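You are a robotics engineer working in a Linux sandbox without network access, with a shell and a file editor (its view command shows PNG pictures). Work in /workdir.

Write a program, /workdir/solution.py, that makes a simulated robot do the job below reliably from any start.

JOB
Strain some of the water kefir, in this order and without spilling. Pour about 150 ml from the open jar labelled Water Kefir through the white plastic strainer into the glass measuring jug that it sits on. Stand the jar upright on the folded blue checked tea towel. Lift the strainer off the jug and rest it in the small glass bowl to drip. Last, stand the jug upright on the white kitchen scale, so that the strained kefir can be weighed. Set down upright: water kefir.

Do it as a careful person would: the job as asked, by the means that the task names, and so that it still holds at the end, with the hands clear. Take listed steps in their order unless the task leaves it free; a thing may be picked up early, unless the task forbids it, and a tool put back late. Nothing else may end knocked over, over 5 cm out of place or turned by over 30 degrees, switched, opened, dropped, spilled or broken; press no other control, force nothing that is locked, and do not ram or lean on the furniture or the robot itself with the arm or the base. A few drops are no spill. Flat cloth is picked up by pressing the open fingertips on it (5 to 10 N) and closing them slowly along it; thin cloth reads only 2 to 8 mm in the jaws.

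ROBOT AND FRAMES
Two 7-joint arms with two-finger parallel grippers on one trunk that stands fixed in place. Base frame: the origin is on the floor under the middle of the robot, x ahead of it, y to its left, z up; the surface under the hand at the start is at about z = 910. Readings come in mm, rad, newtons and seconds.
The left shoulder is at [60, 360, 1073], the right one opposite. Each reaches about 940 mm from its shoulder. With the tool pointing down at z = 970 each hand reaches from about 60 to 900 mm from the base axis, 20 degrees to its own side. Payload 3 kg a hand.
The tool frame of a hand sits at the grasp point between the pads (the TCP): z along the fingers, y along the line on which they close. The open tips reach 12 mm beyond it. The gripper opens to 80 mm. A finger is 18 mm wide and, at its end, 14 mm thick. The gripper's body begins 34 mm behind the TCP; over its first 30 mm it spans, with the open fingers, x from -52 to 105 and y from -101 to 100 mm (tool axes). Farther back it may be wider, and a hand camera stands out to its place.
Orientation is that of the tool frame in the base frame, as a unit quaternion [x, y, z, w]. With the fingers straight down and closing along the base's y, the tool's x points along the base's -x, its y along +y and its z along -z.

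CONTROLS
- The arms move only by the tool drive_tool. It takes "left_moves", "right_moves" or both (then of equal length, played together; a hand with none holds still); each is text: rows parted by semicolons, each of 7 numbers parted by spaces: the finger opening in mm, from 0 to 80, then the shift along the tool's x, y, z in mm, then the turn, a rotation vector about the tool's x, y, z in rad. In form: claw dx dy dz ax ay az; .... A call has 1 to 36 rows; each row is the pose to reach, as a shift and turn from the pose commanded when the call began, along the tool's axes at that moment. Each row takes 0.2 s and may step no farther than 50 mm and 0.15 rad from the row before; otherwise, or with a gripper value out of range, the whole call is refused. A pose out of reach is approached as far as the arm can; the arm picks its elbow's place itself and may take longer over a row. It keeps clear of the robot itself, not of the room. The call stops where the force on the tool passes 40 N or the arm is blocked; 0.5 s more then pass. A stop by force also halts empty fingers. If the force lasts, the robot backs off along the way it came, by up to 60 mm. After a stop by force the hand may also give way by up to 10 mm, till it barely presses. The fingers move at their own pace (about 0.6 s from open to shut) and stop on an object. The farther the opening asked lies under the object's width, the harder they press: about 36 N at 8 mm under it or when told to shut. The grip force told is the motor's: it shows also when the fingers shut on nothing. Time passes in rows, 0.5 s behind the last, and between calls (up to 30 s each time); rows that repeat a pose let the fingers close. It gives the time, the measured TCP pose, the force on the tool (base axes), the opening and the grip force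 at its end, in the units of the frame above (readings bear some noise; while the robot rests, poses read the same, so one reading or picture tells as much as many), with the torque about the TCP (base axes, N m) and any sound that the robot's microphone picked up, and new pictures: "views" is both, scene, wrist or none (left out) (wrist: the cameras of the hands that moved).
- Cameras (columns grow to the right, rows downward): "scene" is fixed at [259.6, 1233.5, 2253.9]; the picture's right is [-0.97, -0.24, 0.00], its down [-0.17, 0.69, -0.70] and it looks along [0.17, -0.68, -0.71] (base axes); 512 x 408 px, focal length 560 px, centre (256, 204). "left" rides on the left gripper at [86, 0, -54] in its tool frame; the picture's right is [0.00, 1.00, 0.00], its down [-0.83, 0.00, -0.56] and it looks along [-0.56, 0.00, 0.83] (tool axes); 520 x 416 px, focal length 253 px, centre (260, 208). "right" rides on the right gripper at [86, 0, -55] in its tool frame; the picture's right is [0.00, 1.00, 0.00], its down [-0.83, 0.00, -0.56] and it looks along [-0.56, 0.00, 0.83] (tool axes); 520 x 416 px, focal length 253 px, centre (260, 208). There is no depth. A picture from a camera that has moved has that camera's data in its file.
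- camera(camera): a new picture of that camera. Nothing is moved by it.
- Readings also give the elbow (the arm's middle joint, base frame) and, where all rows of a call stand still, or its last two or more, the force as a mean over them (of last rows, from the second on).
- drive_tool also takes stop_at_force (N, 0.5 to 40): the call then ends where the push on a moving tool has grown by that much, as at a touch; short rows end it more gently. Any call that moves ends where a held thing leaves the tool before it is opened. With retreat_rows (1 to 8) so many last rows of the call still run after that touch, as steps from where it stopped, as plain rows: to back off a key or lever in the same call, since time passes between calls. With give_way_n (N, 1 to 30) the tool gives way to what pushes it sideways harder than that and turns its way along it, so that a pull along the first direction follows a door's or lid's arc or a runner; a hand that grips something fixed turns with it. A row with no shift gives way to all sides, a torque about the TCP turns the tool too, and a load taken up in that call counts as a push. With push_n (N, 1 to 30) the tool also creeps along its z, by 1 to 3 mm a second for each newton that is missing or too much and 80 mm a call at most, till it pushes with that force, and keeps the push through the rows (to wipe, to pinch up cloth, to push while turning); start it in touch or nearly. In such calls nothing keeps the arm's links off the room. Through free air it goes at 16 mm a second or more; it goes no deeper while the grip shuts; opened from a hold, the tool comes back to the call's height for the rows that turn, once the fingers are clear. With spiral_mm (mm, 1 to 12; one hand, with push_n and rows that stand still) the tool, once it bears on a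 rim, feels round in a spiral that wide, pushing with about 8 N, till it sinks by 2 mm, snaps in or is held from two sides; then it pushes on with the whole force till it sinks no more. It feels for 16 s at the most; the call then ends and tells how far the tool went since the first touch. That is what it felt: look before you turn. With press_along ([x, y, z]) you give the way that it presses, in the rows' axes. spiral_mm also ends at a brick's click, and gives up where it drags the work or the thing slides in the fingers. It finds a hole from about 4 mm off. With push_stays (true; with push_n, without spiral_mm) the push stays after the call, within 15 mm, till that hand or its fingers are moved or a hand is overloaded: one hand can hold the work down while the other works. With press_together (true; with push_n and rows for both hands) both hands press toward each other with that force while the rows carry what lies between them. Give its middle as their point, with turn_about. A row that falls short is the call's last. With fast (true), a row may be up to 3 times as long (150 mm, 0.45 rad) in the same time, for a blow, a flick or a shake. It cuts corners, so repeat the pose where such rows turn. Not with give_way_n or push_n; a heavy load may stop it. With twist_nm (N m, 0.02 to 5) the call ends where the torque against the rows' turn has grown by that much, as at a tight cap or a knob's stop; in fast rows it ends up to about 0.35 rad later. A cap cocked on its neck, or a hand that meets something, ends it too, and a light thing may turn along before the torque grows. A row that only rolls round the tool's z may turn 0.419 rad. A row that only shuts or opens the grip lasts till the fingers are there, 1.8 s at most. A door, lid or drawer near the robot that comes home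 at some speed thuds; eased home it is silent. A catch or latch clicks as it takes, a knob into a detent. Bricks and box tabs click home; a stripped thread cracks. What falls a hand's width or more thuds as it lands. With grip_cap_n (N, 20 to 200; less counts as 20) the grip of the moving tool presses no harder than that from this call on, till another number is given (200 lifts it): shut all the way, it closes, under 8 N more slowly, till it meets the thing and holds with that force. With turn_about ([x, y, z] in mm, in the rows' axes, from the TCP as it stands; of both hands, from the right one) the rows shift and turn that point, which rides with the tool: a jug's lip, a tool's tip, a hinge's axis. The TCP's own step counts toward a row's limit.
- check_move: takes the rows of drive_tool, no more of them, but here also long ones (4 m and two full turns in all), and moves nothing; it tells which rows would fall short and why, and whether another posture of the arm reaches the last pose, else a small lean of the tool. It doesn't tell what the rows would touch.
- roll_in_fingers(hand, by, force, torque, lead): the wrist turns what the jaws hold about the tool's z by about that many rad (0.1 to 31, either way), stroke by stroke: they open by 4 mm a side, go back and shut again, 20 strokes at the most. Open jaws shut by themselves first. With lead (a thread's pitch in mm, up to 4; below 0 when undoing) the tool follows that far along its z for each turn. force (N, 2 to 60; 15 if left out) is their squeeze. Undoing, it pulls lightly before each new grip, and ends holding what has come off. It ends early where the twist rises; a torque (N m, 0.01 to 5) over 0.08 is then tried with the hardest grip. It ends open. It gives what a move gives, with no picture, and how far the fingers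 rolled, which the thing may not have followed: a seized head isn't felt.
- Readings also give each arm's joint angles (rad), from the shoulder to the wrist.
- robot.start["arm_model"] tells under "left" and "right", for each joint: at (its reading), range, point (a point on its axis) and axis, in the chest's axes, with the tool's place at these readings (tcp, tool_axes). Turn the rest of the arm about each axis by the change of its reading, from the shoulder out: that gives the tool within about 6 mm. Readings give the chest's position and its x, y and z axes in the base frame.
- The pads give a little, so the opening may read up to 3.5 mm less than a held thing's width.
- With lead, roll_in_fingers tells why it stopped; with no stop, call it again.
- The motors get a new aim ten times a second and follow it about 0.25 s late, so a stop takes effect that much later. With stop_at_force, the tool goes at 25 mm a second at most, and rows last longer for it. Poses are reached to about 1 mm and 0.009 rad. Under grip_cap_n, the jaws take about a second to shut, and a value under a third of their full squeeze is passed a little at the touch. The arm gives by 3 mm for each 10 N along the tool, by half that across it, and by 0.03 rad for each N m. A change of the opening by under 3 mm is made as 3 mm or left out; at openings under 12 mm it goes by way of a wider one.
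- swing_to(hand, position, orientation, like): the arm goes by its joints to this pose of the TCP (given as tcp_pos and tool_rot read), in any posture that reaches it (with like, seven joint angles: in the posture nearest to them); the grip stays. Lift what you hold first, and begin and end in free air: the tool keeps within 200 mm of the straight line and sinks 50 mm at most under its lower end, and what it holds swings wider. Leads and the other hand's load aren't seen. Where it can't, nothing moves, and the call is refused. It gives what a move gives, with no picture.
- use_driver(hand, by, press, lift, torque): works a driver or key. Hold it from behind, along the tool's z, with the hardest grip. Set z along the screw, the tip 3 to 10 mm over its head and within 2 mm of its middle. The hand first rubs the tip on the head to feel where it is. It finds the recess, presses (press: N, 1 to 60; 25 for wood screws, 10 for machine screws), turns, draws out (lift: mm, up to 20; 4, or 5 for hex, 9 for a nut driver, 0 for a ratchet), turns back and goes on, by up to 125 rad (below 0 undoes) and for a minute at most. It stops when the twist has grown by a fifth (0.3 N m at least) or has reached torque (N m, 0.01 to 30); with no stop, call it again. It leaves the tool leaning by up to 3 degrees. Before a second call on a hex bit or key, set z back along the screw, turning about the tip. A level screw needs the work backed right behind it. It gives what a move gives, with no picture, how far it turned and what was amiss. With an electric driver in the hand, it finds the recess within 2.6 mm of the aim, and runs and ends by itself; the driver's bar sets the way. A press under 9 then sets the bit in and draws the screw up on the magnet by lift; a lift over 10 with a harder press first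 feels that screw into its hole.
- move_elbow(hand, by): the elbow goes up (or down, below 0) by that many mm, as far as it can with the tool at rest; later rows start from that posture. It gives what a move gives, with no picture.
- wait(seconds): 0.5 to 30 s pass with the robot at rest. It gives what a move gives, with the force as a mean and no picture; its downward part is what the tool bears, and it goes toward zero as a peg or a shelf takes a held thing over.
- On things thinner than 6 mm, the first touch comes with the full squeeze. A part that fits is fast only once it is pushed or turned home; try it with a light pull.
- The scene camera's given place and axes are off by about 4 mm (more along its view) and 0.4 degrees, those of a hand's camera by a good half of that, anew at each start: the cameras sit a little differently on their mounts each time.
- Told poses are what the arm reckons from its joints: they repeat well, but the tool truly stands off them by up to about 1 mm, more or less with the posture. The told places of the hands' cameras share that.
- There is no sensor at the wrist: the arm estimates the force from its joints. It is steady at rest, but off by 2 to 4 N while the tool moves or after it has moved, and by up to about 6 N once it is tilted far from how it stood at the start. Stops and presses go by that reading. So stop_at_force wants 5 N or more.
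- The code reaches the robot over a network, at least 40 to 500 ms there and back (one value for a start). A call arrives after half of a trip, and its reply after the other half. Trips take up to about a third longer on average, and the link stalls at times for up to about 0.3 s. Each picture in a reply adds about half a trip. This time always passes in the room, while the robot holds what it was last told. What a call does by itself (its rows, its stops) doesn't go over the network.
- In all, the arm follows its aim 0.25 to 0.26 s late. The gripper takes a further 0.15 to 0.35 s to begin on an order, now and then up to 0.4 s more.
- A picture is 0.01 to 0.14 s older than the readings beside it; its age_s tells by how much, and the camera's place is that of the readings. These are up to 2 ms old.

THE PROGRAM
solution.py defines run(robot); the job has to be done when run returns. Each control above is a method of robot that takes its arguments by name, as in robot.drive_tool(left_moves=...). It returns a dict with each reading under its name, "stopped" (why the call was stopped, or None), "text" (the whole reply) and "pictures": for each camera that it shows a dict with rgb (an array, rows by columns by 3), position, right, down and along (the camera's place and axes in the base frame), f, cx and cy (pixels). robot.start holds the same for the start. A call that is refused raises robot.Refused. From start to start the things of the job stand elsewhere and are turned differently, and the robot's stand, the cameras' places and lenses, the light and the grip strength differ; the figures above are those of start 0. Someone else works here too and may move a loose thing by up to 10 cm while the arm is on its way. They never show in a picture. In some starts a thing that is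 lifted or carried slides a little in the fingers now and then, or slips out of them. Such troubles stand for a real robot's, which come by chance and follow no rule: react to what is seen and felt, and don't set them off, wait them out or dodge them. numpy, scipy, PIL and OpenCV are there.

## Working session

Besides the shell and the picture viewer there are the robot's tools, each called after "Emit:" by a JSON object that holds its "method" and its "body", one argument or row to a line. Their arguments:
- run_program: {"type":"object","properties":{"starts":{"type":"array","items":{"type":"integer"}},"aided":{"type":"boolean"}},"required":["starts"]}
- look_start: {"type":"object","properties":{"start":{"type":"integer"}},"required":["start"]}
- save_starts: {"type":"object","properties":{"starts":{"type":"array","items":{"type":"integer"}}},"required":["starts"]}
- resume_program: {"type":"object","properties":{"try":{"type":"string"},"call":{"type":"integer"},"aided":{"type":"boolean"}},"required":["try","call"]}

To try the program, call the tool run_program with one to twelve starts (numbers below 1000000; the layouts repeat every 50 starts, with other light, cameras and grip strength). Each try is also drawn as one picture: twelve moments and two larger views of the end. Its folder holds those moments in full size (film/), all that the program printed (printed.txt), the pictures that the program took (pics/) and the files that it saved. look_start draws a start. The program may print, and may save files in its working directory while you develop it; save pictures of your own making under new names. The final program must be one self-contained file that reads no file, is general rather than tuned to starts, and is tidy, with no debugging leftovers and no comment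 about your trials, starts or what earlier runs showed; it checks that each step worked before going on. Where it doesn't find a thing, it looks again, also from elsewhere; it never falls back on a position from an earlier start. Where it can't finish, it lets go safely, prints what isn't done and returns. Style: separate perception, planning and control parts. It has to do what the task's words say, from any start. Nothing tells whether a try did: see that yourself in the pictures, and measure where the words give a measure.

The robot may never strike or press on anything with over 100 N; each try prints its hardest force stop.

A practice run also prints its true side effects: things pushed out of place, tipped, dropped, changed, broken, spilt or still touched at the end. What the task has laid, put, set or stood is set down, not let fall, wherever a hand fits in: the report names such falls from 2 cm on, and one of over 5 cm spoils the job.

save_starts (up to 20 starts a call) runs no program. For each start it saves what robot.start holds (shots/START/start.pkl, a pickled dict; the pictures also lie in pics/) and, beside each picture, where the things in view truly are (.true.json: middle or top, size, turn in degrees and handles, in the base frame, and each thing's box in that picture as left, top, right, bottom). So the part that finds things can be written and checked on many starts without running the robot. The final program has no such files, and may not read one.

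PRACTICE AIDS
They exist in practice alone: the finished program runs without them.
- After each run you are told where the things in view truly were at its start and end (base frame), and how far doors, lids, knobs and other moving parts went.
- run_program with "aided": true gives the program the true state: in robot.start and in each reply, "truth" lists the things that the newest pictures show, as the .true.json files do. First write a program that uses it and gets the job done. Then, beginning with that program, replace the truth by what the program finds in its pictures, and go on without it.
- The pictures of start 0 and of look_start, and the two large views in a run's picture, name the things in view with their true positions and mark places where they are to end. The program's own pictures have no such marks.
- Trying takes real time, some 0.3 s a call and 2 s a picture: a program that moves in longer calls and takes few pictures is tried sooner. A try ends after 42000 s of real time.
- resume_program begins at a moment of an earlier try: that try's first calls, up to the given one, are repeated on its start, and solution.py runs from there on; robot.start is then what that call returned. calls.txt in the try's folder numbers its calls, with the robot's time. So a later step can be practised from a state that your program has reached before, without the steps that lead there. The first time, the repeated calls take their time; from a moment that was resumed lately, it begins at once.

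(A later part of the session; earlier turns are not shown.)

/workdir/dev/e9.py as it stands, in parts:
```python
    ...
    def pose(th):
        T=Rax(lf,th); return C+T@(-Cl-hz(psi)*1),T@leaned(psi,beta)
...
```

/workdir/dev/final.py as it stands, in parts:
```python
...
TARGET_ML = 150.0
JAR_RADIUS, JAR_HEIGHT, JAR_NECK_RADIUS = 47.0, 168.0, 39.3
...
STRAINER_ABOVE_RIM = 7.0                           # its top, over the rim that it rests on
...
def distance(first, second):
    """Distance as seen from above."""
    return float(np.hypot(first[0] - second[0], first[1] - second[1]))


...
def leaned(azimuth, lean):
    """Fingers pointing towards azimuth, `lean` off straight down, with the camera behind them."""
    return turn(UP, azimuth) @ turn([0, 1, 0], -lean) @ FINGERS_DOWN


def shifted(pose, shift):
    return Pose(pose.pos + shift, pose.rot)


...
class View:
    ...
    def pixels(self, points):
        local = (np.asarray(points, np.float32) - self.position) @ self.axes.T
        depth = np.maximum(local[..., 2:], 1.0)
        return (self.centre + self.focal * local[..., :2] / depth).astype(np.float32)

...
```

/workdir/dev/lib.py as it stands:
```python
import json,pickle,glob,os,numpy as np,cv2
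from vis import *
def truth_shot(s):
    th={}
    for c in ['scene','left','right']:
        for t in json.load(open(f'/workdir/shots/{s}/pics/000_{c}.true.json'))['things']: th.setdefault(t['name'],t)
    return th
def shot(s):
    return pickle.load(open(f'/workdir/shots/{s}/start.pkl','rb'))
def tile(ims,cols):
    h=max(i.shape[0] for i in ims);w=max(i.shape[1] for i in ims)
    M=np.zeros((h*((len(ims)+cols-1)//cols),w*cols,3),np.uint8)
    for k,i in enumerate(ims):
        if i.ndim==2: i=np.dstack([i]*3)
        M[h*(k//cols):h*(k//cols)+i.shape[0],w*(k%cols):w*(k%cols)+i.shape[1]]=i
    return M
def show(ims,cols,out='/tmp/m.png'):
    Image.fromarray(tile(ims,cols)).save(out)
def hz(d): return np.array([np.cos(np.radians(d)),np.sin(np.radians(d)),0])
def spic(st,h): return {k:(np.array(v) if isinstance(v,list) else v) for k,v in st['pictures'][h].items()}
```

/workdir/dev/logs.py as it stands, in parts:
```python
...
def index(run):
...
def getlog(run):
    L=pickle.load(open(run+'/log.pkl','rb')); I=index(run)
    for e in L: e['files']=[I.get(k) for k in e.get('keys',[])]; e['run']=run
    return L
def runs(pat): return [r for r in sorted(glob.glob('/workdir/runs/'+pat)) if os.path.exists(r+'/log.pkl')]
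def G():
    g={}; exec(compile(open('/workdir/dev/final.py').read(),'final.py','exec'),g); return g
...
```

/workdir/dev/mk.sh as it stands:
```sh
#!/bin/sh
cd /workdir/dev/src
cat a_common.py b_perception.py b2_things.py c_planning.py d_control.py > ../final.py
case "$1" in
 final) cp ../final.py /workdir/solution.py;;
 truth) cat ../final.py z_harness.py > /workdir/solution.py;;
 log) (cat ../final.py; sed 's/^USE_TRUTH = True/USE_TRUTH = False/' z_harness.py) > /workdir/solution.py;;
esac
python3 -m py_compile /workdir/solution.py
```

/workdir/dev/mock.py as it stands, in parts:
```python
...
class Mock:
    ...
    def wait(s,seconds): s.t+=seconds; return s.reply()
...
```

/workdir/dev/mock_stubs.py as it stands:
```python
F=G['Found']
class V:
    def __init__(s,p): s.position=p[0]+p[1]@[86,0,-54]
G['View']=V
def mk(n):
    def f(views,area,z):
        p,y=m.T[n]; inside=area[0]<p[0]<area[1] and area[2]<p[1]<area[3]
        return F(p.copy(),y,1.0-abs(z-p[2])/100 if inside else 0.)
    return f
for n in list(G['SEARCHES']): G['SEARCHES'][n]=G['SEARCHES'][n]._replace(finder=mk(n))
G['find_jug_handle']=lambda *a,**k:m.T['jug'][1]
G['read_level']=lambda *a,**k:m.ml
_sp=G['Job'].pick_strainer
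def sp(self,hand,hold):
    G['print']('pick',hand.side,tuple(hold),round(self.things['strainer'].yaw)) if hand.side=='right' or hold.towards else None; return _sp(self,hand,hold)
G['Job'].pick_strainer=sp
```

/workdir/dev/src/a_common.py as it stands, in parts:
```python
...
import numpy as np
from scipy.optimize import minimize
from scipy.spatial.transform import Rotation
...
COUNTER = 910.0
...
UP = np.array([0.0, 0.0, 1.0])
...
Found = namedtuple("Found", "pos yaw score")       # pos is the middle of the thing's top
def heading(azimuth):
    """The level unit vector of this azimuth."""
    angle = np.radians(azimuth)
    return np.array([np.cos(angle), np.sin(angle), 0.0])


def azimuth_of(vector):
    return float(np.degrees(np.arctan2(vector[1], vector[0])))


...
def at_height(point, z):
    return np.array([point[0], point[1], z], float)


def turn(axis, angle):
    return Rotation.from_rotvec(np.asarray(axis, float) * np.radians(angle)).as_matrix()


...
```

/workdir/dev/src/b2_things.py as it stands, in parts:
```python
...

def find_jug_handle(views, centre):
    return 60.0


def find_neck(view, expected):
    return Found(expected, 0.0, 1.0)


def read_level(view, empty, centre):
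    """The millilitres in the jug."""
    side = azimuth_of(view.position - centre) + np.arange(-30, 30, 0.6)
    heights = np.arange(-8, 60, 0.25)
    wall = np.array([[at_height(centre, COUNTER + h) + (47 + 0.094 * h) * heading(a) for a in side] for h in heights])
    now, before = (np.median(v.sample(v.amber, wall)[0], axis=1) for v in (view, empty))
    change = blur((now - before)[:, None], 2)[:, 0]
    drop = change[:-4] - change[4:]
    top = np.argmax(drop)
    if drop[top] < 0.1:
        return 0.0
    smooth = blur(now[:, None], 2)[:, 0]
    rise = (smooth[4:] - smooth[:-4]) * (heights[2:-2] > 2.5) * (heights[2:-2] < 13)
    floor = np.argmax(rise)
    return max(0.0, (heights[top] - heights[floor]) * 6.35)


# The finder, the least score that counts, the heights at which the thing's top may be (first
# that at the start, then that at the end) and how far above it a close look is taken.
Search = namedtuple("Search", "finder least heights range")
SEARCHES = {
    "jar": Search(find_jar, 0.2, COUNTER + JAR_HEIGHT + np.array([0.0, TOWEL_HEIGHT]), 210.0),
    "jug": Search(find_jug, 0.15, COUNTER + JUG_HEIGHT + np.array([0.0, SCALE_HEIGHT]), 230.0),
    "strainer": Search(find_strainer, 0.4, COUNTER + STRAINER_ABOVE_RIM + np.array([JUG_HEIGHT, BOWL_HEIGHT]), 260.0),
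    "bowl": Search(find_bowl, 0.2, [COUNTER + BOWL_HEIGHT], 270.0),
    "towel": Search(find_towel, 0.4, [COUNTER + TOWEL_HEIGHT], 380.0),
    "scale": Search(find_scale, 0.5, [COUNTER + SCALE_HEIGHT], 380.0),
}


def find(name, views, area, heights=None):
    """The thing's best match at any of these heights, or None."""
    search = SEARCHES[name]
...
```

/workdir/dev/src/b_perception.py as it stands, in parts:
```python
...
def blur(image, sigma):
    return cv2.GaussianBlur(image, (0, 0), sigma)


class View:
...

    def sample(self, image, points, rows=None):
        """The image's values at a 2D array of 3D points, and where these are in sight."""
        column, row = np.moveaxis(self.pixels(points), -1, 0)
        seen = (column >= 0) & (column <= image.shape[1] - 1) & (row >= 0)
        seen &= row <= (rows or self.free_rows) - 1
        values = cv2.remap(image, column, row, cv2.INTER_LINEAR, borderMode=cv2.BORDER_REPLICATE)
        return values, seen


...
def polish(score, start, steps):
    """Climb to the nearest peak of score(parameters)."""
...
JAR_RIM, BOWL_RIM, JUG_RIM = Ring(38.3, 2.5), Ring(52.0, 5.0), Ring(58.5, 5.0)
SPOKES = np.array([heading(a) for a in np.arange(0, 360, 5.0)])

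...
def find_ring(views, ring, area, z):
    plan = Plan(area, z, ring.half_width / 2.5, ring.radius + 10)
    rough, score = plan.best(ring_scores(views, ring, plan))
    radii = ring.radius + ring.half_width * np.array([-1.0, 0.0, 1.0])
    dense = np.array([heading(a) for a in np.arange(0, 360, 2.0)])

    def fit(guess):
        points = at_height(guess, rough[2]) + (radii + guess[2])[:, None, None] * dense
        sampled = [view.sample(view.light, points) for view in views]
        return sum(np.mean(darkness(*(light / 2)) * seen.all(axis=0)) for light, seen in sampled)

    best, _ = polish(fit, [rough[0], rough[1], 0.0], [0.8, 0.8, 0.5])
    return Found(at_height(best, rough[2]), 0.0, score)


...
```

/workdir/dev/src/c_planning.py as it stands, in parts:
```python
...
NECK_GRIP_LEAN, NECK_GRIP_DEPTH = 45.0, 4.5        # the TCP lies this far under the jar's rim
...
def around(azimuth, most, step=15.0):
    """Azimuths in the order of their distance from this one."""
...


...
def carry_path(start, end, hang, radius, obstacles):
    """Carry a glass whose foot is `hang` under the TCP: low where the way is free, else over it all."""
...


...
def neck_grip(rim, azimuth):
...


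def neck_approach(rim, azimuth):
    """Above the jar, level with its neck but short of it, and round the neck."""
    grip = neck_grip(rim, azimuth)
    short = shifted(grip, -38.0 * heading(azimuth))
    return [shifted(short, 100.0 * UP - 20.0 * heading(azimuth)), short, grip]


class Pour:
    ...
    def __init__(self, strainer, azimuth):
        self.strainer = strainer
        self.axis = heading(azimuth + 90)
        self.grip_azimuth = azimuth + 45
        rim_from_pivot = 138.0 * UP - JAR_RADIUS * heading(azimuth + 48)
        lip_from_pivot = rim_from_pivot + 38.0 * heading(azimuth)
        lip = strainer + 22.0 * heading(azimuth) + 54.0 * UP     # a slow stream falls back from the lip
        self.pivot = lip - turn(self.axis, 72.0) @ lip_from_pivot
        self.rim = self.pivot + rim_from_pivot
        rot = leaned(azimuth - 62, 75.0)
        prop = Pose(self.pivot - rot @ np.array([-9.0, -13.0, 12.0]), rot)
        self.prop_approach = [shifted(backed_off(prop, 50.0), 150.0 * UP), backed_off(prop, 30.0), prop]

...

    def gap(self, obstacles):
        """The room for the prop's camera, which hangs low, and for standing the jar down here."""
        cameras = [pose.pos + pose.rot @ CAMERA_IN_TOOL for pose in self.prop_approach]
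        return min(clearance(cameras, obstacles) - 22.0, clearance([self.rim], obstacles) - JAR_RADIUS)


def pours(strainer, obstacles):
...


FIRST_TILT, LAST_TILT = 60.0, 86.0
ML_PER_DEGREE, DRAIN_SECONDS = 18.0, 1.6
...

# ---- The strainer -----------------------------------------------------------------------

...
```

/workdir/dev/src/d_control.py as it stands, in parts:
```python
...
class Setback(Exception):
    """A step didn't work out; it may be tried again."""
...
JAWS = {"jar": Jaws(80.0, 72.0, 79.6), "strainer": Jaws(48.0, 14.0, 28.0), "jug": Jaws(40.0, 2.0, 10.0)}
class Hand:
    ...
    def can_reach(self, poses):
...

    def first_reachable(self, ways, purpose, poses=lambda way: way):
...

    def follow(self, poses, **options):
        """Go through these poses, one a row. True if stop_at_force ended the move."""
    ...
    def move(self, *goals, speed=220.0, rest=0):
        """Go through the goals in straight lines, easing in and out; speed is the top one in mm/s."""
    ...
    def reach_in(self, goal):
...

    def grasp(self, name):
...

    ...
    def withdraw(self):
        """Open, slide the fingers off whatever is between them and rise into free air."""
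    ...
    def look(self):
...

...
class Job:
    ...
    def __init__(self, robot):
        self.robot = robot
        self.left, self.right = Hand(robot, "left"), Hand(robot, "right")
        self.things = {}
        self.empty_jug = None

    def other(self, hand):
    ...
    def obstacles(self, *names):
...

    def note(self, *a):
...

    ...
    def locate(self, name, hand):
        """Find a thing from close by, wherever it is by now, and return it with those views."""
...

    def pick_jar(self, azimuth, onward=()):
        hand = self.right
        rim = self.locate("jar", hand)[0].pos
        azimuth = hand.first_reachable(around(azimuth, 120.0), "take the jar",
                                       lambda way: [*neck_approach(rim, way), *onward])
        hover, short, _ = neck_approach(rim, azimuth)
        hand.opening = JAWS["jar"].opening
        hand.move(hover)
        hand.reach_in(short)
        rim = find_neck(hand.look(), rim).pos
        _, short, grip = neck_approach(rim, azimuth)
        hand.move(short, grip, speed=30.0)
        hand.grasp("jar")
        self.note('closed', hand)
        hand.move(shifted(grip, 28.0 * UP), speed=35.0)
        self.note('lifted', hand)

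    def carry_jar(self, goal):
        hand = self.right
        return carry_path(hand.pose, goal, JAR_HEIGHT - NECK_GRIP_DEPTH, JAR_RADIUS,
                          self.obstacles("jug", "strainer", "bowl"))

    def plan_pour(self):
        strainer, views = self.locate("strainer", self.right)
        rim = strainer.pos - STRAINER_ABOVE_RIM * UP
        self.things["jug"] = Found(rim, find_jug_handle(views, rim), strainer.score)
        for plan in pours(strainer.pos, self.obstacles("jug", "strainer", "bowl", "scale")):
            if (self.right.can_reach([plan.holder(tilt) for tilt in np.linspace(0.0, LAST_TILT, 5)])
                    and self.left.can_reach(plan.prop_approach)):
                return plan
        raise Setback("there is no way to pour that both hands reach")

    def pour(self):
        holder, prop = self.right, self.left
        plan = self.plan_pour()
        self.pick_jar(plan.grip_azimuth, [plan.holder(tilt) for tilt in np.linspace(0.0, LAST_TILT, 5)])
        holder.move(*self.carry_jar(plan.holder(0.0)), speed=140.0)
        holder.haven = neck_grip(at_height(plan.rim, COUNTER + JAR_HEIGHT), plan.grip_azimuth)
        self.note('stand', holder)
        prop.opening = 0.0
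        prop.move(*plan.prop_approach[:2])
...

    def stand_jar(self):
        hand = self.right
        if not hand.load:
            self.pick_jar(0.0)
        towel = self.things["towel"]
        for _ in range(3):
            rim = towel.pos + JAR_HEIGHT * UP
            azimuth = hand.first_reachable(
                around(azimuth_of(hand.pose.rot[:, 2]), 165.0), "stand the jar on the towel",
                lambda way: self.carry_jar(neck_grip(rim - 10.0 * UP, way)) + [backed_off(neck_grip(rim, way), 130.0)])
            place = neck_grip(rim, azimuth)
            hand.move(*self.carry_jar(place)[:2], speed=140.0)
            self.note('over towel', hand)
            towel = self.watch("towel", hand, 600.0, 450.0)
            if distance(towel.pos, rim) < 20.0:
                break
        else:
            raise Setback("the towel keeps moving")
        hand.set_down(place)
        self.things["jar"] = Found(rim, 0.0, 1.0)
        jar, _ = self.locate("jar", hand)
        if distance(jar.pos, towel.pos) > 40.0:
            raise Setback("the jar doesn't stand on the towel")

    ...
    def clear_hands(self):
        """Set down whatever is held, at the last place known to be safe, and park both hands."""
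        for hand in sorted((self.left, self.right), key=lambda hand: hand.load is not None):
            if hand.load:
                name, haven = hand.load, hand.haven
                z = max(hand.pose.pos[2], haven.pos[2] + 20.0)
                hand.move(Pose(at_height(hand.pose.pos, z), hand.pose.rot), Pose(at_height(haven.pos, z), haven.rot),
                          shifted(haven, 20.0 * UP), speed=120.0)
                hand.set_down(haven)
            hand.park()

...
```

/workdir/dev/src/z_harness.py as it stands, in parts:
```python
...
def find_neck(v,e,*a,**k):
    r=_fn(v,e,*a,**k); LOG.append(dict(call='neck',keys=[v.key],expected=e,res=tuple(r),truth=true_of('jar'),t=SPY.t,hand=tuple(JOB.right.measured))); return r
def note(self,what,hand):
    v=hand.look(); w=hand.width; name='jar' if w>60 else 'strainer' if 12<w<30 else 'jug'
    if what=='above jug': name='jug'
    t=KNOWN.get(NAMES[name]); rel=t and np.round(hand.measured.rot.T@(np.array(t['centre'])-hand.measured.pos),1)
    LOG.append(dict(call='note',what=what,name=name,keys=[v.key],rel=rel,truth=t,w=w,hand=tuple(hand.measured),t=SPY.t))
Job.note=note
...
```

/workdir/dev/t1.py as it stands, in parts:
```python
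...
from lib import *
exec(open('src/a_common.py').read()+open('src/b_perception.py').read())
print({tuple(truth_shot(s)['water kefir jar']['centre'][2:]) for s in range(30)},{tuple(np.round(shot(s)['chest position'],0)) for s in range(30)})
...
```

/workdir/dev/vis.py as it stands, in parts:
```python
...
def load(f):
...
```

View /tmp/m.png

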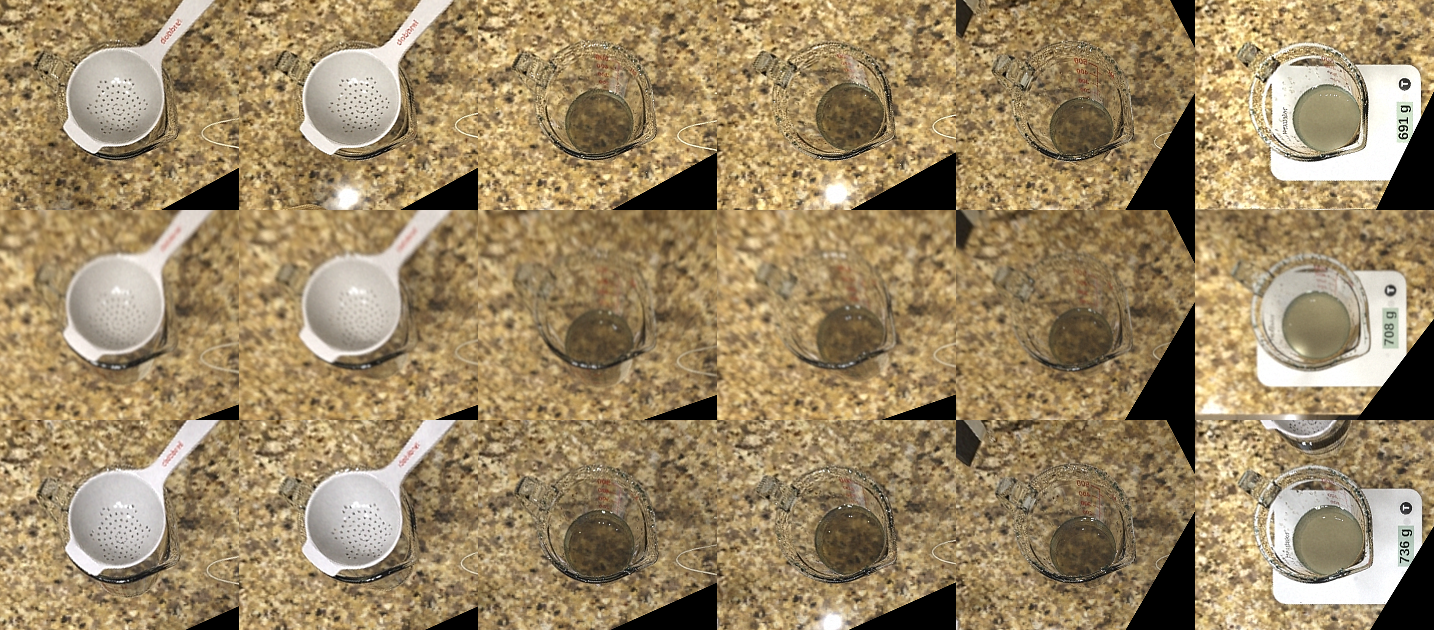

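```bash
cd /workdir/dev; python3 - <<'EOF'
p='src/b2_things.py'; s=open(p).read()
old=s[s.index('def find_jug_handle'):s.index('# The finder, the least')]
new='''def find_jug_handle(views, centre):
    """The azimuth of the jug's handle, whose thick glass takes the amber out of the counter behind it."""
    azimuths = np.arange(0.0, 360.0, 2.0)
    points = centre - 5.0 * UP + np.arange(74.0, 106.0, 2.0)[:, None, None] * headings(azimuths)
    total, count = 0.0, 0.0
    for view in views:
        amber, seen = view.sample(view.amber, points)
        seen &= view.sample(blur(view.white, 2.0), points)[0] < 0.1
        total, count = total + (np.median(amber[seen]) - amber) * seen, count + seen
    grey = total.sum(axis=0) / np.maximum(count.sum(axis=0), 0.7 * count.sum(axis=0).max())
    return float(azimuths[np.argmax(gaussian_filter1d(grey, 2.5, mode="wrap"))])


# ---- The jar's neck, from the side ------------------------------------------------------

def find_neck(view, expected):
    """The jar's rim near this place, seen from just below: the outermost thin dark arc."""
    thin = blur(view.light, 3.0) - blur(view.light, 0.8)
    line, busy = np.clip(thin / 0.1, -1.0, 1.0), np.clip(np.abs(thin) / 0.1, 0.0, 1.0)
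    ahead = azimuth_of(expected - view.position)
    axes = turn(UP, ahead)
    arc = expected + JAR_RIM.radius * headings(ahead + np.arange(110.0, 251.0, 2.0))

    def fit(shifts):
        points = arc + (np.atleast_2d(shifts) @ axes.T)[:, None]
        beyond = sum(view.sample(busy, points + up * UP, whole=True)[0] for up in (3.0, 5.0)) / 2
        return (view.sample(line, points, whole=True)[0] - beyond).mean(axis=1)

    grid = np.mgrid[-12:13:2.0, -10:10.1:1.0, -16:6:0.5].reshape(3, -1).T
    shift, score = polish(lambda guess: fit(guess)[0], grid[np.argmax(fit(grid))], [1.5, 0.6, 0.4])
    return Found(expected + axes @ shift, 0.0, score)


def jaws_offset(view):
    """The shift that makes a place found in this view true to the open jaws, by the pads' inner edges."""
    first = view.free_rows + int(0.08 * view.focal)
    slope = np.gradient(gaussian_filter1d(view.light[first:first + int(0.12 * view.focal)].mean(axis=0), 1.0))
    offsets = np.arange(len(slope)) - view.centre[0]
    edges = []
    for side in (-1, 1):
        rise = np.where(np.abs(side * offsets / view.focal - 0.39) < 0.06, -side * slope, 0.0)
        strong = np.maximum(rise - rise.max() / 2, 0.0)
        edges.append(strong @ offsets / strong.sum())
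    return -np.mean(edges) / view.focal * PAD_DISTANCE * view.axes[0]


# ---- The level in the jug, from the side ------------------------------------------------

def read_level(view, empty, centre):
    """The millilitres in the jug, against a view of it empty; 0 while there is too little to tell.

    The kefir shows as a band that lacks blue, and the floor under it as a thin dark line.
    """
    step = 0.25
    heights = np.arange(-6.0, 60.0, step)
    sides = headings(azimuth_of(view.position - centre) + np.arange(-30.0, 30.0, 0.6))
    wall = at_height(centre, COUNTER) + heights[:, None, None] * UP + (47.0 + 0.094 * heights)[:, None, None] * sides

    def profile(source, image):
        return np.median(source.sample(image, wall)[0], axis=1)

    light = profile(view, view.light)
    floor = np.argmax(gaussian_filter1d(light, 0.4 / step, order=1) * (np.abs(heights - 9.0) < 9.0))
    lack = (profile(view, view.amber - 0.5 * view.light) - profile(empty, empty.amber - 0.5 * empty.light))
    lack -= np.median(lack[heights > 50.0])
    gain = np.cumsum(lack[floor:] - 0.25)
    if gain.max() - gain[:np.argmax(gain) + 1].min() < 0.5 / step:
        return 0.0
    return max(0.0, 6.76 * step * np.argmax(gain) - 8.0)


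'''
s=s.replace(old,new)
open(p,'w').write(s)
p='src/b_perception.py'; s=open(p).read()
s=s.replace('''    def sample(self, image, points, rows=None):
        """The image's values at a 2D array of 3D points, and where these are in sight."""''','''    def sample(self, image, points, whole=False):
        """The image's values at a 2D array of 3D points, and where these are in sight above the fingers."""''')
s=s.replace("row <= (rows or self.free_rows) - 1","row <= self.free_rows - 1").replace(", whole=False","")
s=s.replace("SPOKES = np.array([heading(a) for a in np.arange(0, 360, 5.0)])","SPOKES = headings(np.arange(0, 360, 5.0))")
s=s.replace("np.array([heading(a) for a in np.arange(0, 360, 2.0)])","headings(np.arange(0, 360, 2.0))")
s=s.replace('''over f
''','''over f
PAD_DISTANCE = 97.0          # along the camera's view
''')
open(p,'w').write(s)
p='src/b2_things.py'; s=open(p).read(); s=s.replace(", whole=True",""); open(p,'w').write(s)
p='src/a_common.py'; s=open(p).read()
s=s.replace('''def azimuth_of''','''def headings(azimuths):
    return np.array([heading(azimuth) for azimuth in azimuths])


def azimuth_of''').replace("from scipy.optimize","from scipy.ndimage import gaussian_filter1d\nfrom scipy.optimize")
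open(p,'w').write(s)
EOF
./mk.sh truth; cat > t6.py <<'EOF'
from logs import *
from lib import *
import time
g=G(); V=lambda f:g['View'](load(f)); np.set_printoptions(precision=1,suppress=True)
for r in runs(sys.argv[1]):
    L=getlog(r); print(r[14:])
    for e in L:
        if e['call']=='neck' and e['truth']:
            v=V(e['files'][0]); t=time.time(); f=g['find_neck'](v,e['expected']); o=g['jaws_offset'](v); R=e['hand'][1]; A=np.array([np.cross(R[:,1],[0,0,1]),R[:,1],[0,0,1]])
            tr=e['truth'][0]+[0,0,84]; print('  neck',A@(f.pos-tr),'corr',A@(f.pos+o-tr),round(f.score,2),'%.2fs'%(time.time()-t))
        if e['call']=='note' and e['name']=='jar' and e['truth']:
            v=V(e['files'][0]); p,R=e['hand']; A=np.array([np.cross(R[:,1],[0,0,1]),R[:,1],[0,0,1]]); ex=p+[0,0,4.5]+A[0]; f=g['find_neck'](v,ex)
            print('  ',e['what'],A@(f.pos-ex),'true',A@(np.array(e['truth']['centre'])+[0,0,84]-ex),round(f.score,2))
    print('  level',[int(g['read_level'](V(e['files'][0]),V(e['files'][1]),e['centre'])) for e in L if e['call']=='level'])
    print('  handle',[g['find_jug_handle']([V(f) for f in e['files']],np.r_[e['truth'][0][:2],1006]) for e in L if e['call'] in('jug','strainer') and e['truth'] and e['by']!='survey' and np.hypot(*(e['truth'][0]-L[1]['truth'][0])[:2])<20])
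EOF
python3 t6.py '015*'
```

```text
015_start0
  neck [-0.4  1.   1.6] corr [-0.4  0.7  1.6] 0.9 0.23s
   closed [ 2.2  1.  -0.5] true [ 4.   0.3 -0.7] 0.77
   lifted [4.  0.2 0.2] true [ 4.7 -1.3 -0.9] 0.67
   stand [ 2.1  1.  -0.6] true [ 4.  -0.8 -0.6] 0.63
   propped [ 4.1 -1.3  0.3] true [ 2.7 -2.6 -1.6] 0.64
   back [6.  0.3 2. ] true [ 1.1 -0.5 -0.9] 0.44
   over towel [9.7 0.8 1. ] true [ 1.9 -0.9 -3.6] 0.55
  level [0, 0, 0, 0, 0, 0, 0, 0, 81, 128, 139]
  handle [64.0, 64.0, 60.0, 60.0, 60.0]
015_start1
  neck [4.8 1.3 2.2] corr [4.8 1.4 2.2] 0.92 0.17s
   closed [11.8  0.2  2.7] true [ 5.2 -0.5 -0.6] 0.77
   lifted [12.6  0.9  2.4] true [ 5.3 -0.6 -1.1] 0.73
   stand [12.7  0.8  2. ] true [ 5.4 -0.4 -1.7] 0.65
   propped [12.7  0.4  3.7] true [ 2.3 -1.1 -0.7] 0.78
   back [13.7  0.2  3.1] true [ 1.6 -1.4 -2. ] 0.83
   over towel [13.4  0.4  3.3] true [ 1.5 -0.9 -2. ] 0.83
  level [0, 0, 0, 0, 0, 0, 0, 68, 142, 118, 122, 133, 139, 145, 149]
  handle [64.0, 64.0, 64.0, 62.0, 62.0, 62.0, 116.0, 64.0, 244.0, 60.0, 62.0]
015_start12
  neck [-0.2  1.5  0. ] corr [-0.2  1.7  0. ] 0.92 0.15s
   closed [-3.2  1.1 -3.4] true [-0.1 -0.9 -1.4] 0.75
   lifted [ 0.5  0.9 -1.3] true [-0.2 -0.9 -1.6] 0.55
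   stand [-3.4  1.  -3.3] true [ 0.4 -0.7 -1.2] 0.6
   propped [-3.7  1.2 -3.4] true [-0.6 -0.6 -2.2] 0.6
   back [-2.   1.3 -3. ] true [ 0.5  0.1 -1.9] 0.53
   over towel [-2.1  1.2 -4.6] true [-0.6 -0.1 -3.6] 0.65
  level [0, 0, 0, 0, 0, 0, 0, 0, 46, 76, 118, 149, 164, 176]
  handle [64.0, 66.0, 62.0, 60.0, 60.0]
```

```bash
cd /workdir/dev; cat > t7.py <<'EOF'
from logs import *
from lib import *
g=G(); V=lambda f:g['View'](load(f)); ims=[]
for r in runs(sys.argv[1]):
    e=[e for e in getlog(r) if e['call']=='neck'][0]; v=V(e['files'][0]); f=g['find_neck'](v,e['expected'])
    im=cv2.resize(load(e['files'][0])['rgb'][262:350,140:380],None,fx=3.5,fy=3.5,interpolation=cv2.INTER_CUBIC)
    for q in v.pixels(f.pos+38.3*g['headings'](np.arange(0,360,15))): cv2.circle(im,(int((q[0]+.5-140)*3.5),int((q[1]+.5-262)*3.5)),1,(255,0,0),-1)
    ims.append(im)
show(ims,1)
EOF
python3 t7.py '015*'
```

```text
(no output)
```

View /tmp/m.png

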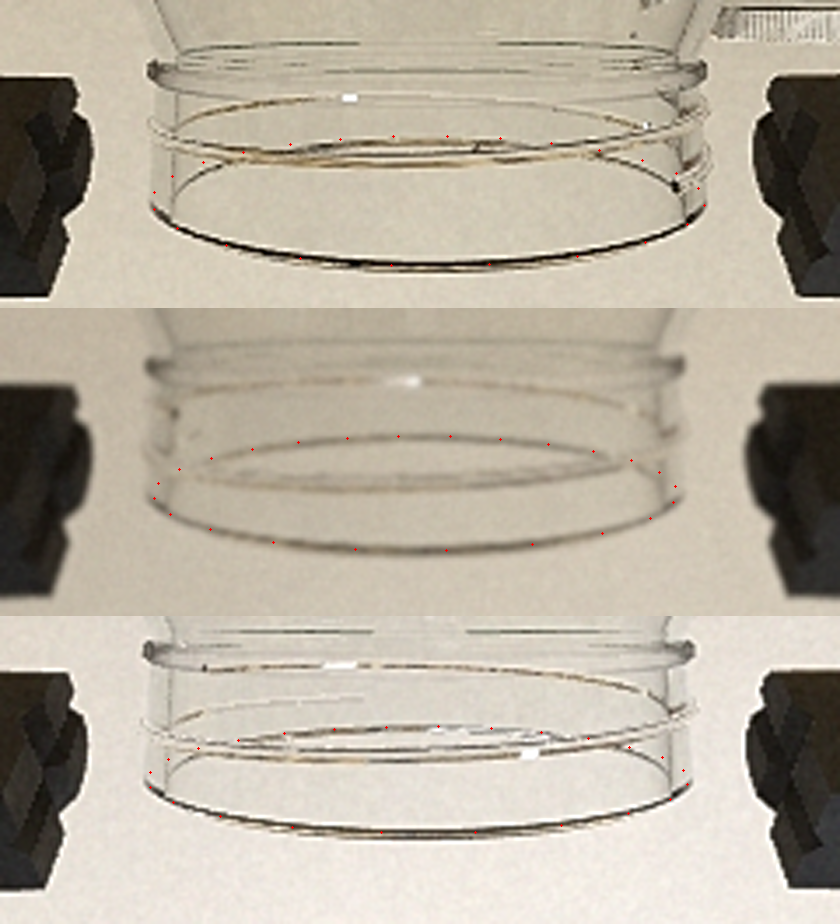

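```bash
cd /workdir/dev; python3 - <<'EOF'
p='src/b2_things.py'; s=open(p).read()
s=s.replace('''def jaws_offset(view):''','''def rim_sag(view, expected):
    """How far the rim of the held jar lies under its expected place, or None if it can't be made out."""
    neck = find_neck(view, expected)
    if neck.score < LEAST_NECK_SCORE:
        return None
    reach, found = (distance(view.position, centre) - JAR_RIM.radius for centre in (expected, neck.pos))
    return expected[2] - view.position[2] - (neck.pos[2] - view.position[2]) * reach / found


def jaws_offset(view):''')
s=s.replace('''def find_neck(view''','''LEAST_NECK_SCORE = 0.3


def find_neck(view''')
open(p,'w').write(s)

p='src/c_planning.py'; s=open(p).read()
old=s[s.index('FIRST_TILT, LAST_TILT'):s.index('# ---- The strainer')]
s=s.replace(old,'''FIRST_TILT, LAST_TILT = 58.0, 86.0
ML_PER_DEGREE, CLOSE_ENOUGH_ML = 18.0, 6.0


def next_tilt(tilt, poured):
    """The tilt that pours most of what is missing, once the stream has died down."""
    return min(LAST_TILT, tilt + float(np.clip(0.85 * (TARGET_ML - poured) / ML_PER_DEGREE, 0.4, 2.4)))


''')
s=s.replace("rot = leaned(azimuth - 62, 75.0)","rot = leaned(azimuth - 62, 70.0)")
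s=s.replace('''def neck_approach(''','''def rim_in_grip(pose):
    return pose.pos + NECK_GRIP_DEPTH * UP + heading(azimuth_of(pose.rot[:, 2]))


def neck_approach(''')
s=s.replace('''    def gap(self''','''    def tipping(self, start, end, step):
        return [self.holder(tilt) for tilt in np.linspace(start, end, int(abs(end - start) / step) + 2)[1:]]

    def gap(self''')
open(p,'w').write(s)

p='src/d_control.py'; s=open(p).read()
old=s[s.index('    def pick_jar('):s.index('    def stand_jar(')]
new='''    def pick_jar(self, azimuth, onward=()):
        hand = self.right
        rim = self.locate("jar", hand)[0].pos
        azimuth = hand.first_reachable(around(azimuth, 120.0), "take the jar",
                                       lambda way: [*neck_approach(rim, way), *onward])
        hover, short, _ = neck_approach(rim, azimuth)
        hand.opening = JAWS["jar"].opening
        hand.move(hover, rest=1)
        self.note('hover', hand)
        hand.reach_in(short)
        view = hand.look()
        neck = find_neck(view, rim)
        if neck.score < LEAST_NECK_SCORE or distance(neck.pos, rim) > 10.0:
            raise Setback("the jar isn't where it was")
        sideways = heading(azimuth + 90)
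        error = neck.pos + jaws_offset(view) - rim + hand.pose.pos - hand.measured.pos
        _, short, grip = neck_approach(rim + (error @ sideways) * sideways, azimuth)
        hand.move(short, grip, speed=30.0)
        hand.grasp("jar")
        self.note('closed', hand)
        self.first_sag = rim_sag(hand.look(), rim_in_grip(hand.measured))
        hand.move(shifted(grip, 28.0 * UP), speed=35.0)
        self.note('lifted', hand)
        self.check_jar_grip()

    def check_jar_grip(self):
        """The neck is short, so a jar that has slid is to be set down and taken anew."""
        sag = rim_sag(self.right.look(), rim_in_grip(self.right.measured))
        if sag is not None and sag - (self.first_sag or 0.0) > 4.5:
            raise Setback("the jar has slid in the fingers")

    def carry_jar(self, goal):
        hand = self.right
        return carry_path(hand.pose, goal, JAR_HEIGHT - NECK_GRIP_DEPTH, JAR_RADIUS,
                          self.obstacles("jug", "strainer", "bowl"))

    def plan_pour(self):
        strainer, views = self.locate("strainer", self.right)
        rim = strainer.pos - STRAINER_ABOVE_RIM * UP
        self.things["jug"] = Found(rim, find_jug_handle(views, rim), strainer.score)
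        for plan in pours(strainer.pos, self.obstacles("jug", "strainer", "bowl", "scale")):
            if self.right.can_reach(plan.tipping(0.0, LAST_TILT, 20.0)) and self.left.can_reach(plan.prop_approach):
                return plan
        raise Setback("there is no way to pour that both hands reach")

    def gauge(self, plan):
        """The millilitres in the jug, once the stream has died down or there is enough."""
        poured = read_level(self.left.look(), self.empty_jug, plan.strainer)
        for _ in range(6):
            if poured > TARGET_ML:
                break
            self.robot.wait(seconds=0.8)
            before, poured = poured, read_level(self.left.look(), self.empty_jug, plan.strainer)
            if abs(poured - before) < 4.0:
                break
        return poured

    def tip_jar(self, plan):
        """Tip the jar by steps until the jug holds the amount, and bring it upright again in any case."""
        holder, tilt, steepest = self.right, 0.0, FIRST_TILT
        try:
            while True:
                holder.follow(plan.tipping(tilt, steepest, 3.0) + [plan.holder(steepest)])
                tilt = steepest
                self.poured = self.gauge(plan)
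                if self.poured > TARGET_ML - CLOSE_ENOUGH_ML or tilt >= LAST_TILT:
                    holder.follow(plan.tipping(tilt, FIRST_TILT, 3.0) + [plan.holder(FIRST_TILT)] * 8)
                    tilt = FIRST_TILT
                    self.poured = self.gauge(plan)
                    if self.poured > TARGET_ML - 2 * CLOSE_ENOUGH_ML or steepest >= LAST_TILT:
                        return
                steepest = next_tilt(steepest, self.poured)
        finally:
            holder.follow(plan.tipping(plan.tilt_of(holder.pose), 0.0, 3.0))

    def pour(self):
        holder, prop = self.right, self.left
        plan = self.plan_pour()
        self.pick_jar(plan.grip_azimuth, plan.tipping(0.0, LAST_TILT, 20.0))
        holder.move(*self.carry_jar(plan.holder(0.0)), speed=140.0)
        holder.haven = neck_grip(at_height(plan.rim, COUNTER + JAR_HEIGHT), plan.grip_azimuth)
        self.note('stand', holder)
        prop.opening = 0.0
        prop.move(plan.prop_approach[0], rest=1)
        self.note('prophover', prop)
        prop.move(plan.prop_approach[1], rest=1)
        self.note('propnear', prop)
        self.check_jar_grip()
        prop.engaged = True
        prop.move(plan.prop_approach[2], speed=30.0, rest=1)
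        self.note('propped', holder)
        self.empty_jug = self.empty_jug or prop.look()
        self.tip_jar(plan)
        self.note('back', holder)
        print("poured %.0f" % self.poured)
        prop.withdraw()

'''
s=s.replace(old,new)
s=s.replace('''        self.empty_jug = None
''','''        self.first_sag = None                      # of the jar's rim, when the fingers had just shut
        self.empty_jug = None                      # a side view from before the pour
        self.poured = 0.0
''')
s=s.replace('''        if not hand.load:
            self.pick_jar(0.0)
''','''        if hand.load:
            self.check_jar_grip()
        else:
            self.pick_jar(0.0)
''')
open(p,'w').write(s)
p='src/c_planning.py'; s=open(p).read()
s=s.replace('''    def tipping(self''','''    def tilt_of(self, pose):
        return np.degrees(Rotation.from_matrix(pose.rot @ self.holder(0.0).rot.T).magnitude())

    def tipping(self''')
open(p,'w').write(s)

p='src/z_harness.py'; s=open(p).read()
s=s.replace("t=SPY.t,hand=tuple(JOB.right.measured))); return r","t=SPY.t,hand=tuple(JOB.right.measured),cmd=tuple(JOB.right.pose),by=traceback.extract_stack()[-2].name)); return r")
s=s.replace("    if what=='above jug': name='jug'\n","    if what.startswith('prop') and hand.side=='left': name='strainer'\n")
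s=s.replace("hand=tuple(hand.measured),t=SPY.t))","hand=tuple(hand.measured),cmd=tuple(hand.pose),t=SPY.t))")
open(p,'w').write(s)
EOF
cat >> mock_stubs.py <<'EOF'
G['find_neck']=lambda v,e:F(e,0,1.)
G['rim_sag']=lambda v,e:0.
G['jaws_offset']=lambda v:np.zeros(3)
EOF
./mk.sh truth; export OMP_NUM_THREADS=1; python3 mock.py | grep -v 'YYY \[\] {}' | grep -v lcam-jug
```

```text
1 351s 201c ml145 YYY ['pick right (0, 5, 15) -40', 'pick right (180, 20, 0) -126', 'pick left (180, 20, 0) 148'] {}
2 353s 201c ml145 YYY ['pick right (0, 5, 15) -40', 'pick right (180, 20, 0) -126', 'pick left (180, 20, 0) 148'] {'arm-arm': (-46, 'rest_strainer')}
24 257s 155c ml145 YYY [] {'arm-arm': (-5, 'weigh_jug>locate>close_look>withdraw')}
28 251s 155c ml145 YYY [] {'arm-arm': (-5, 'weigh_jug>locate>close_look>withdraw')}
```

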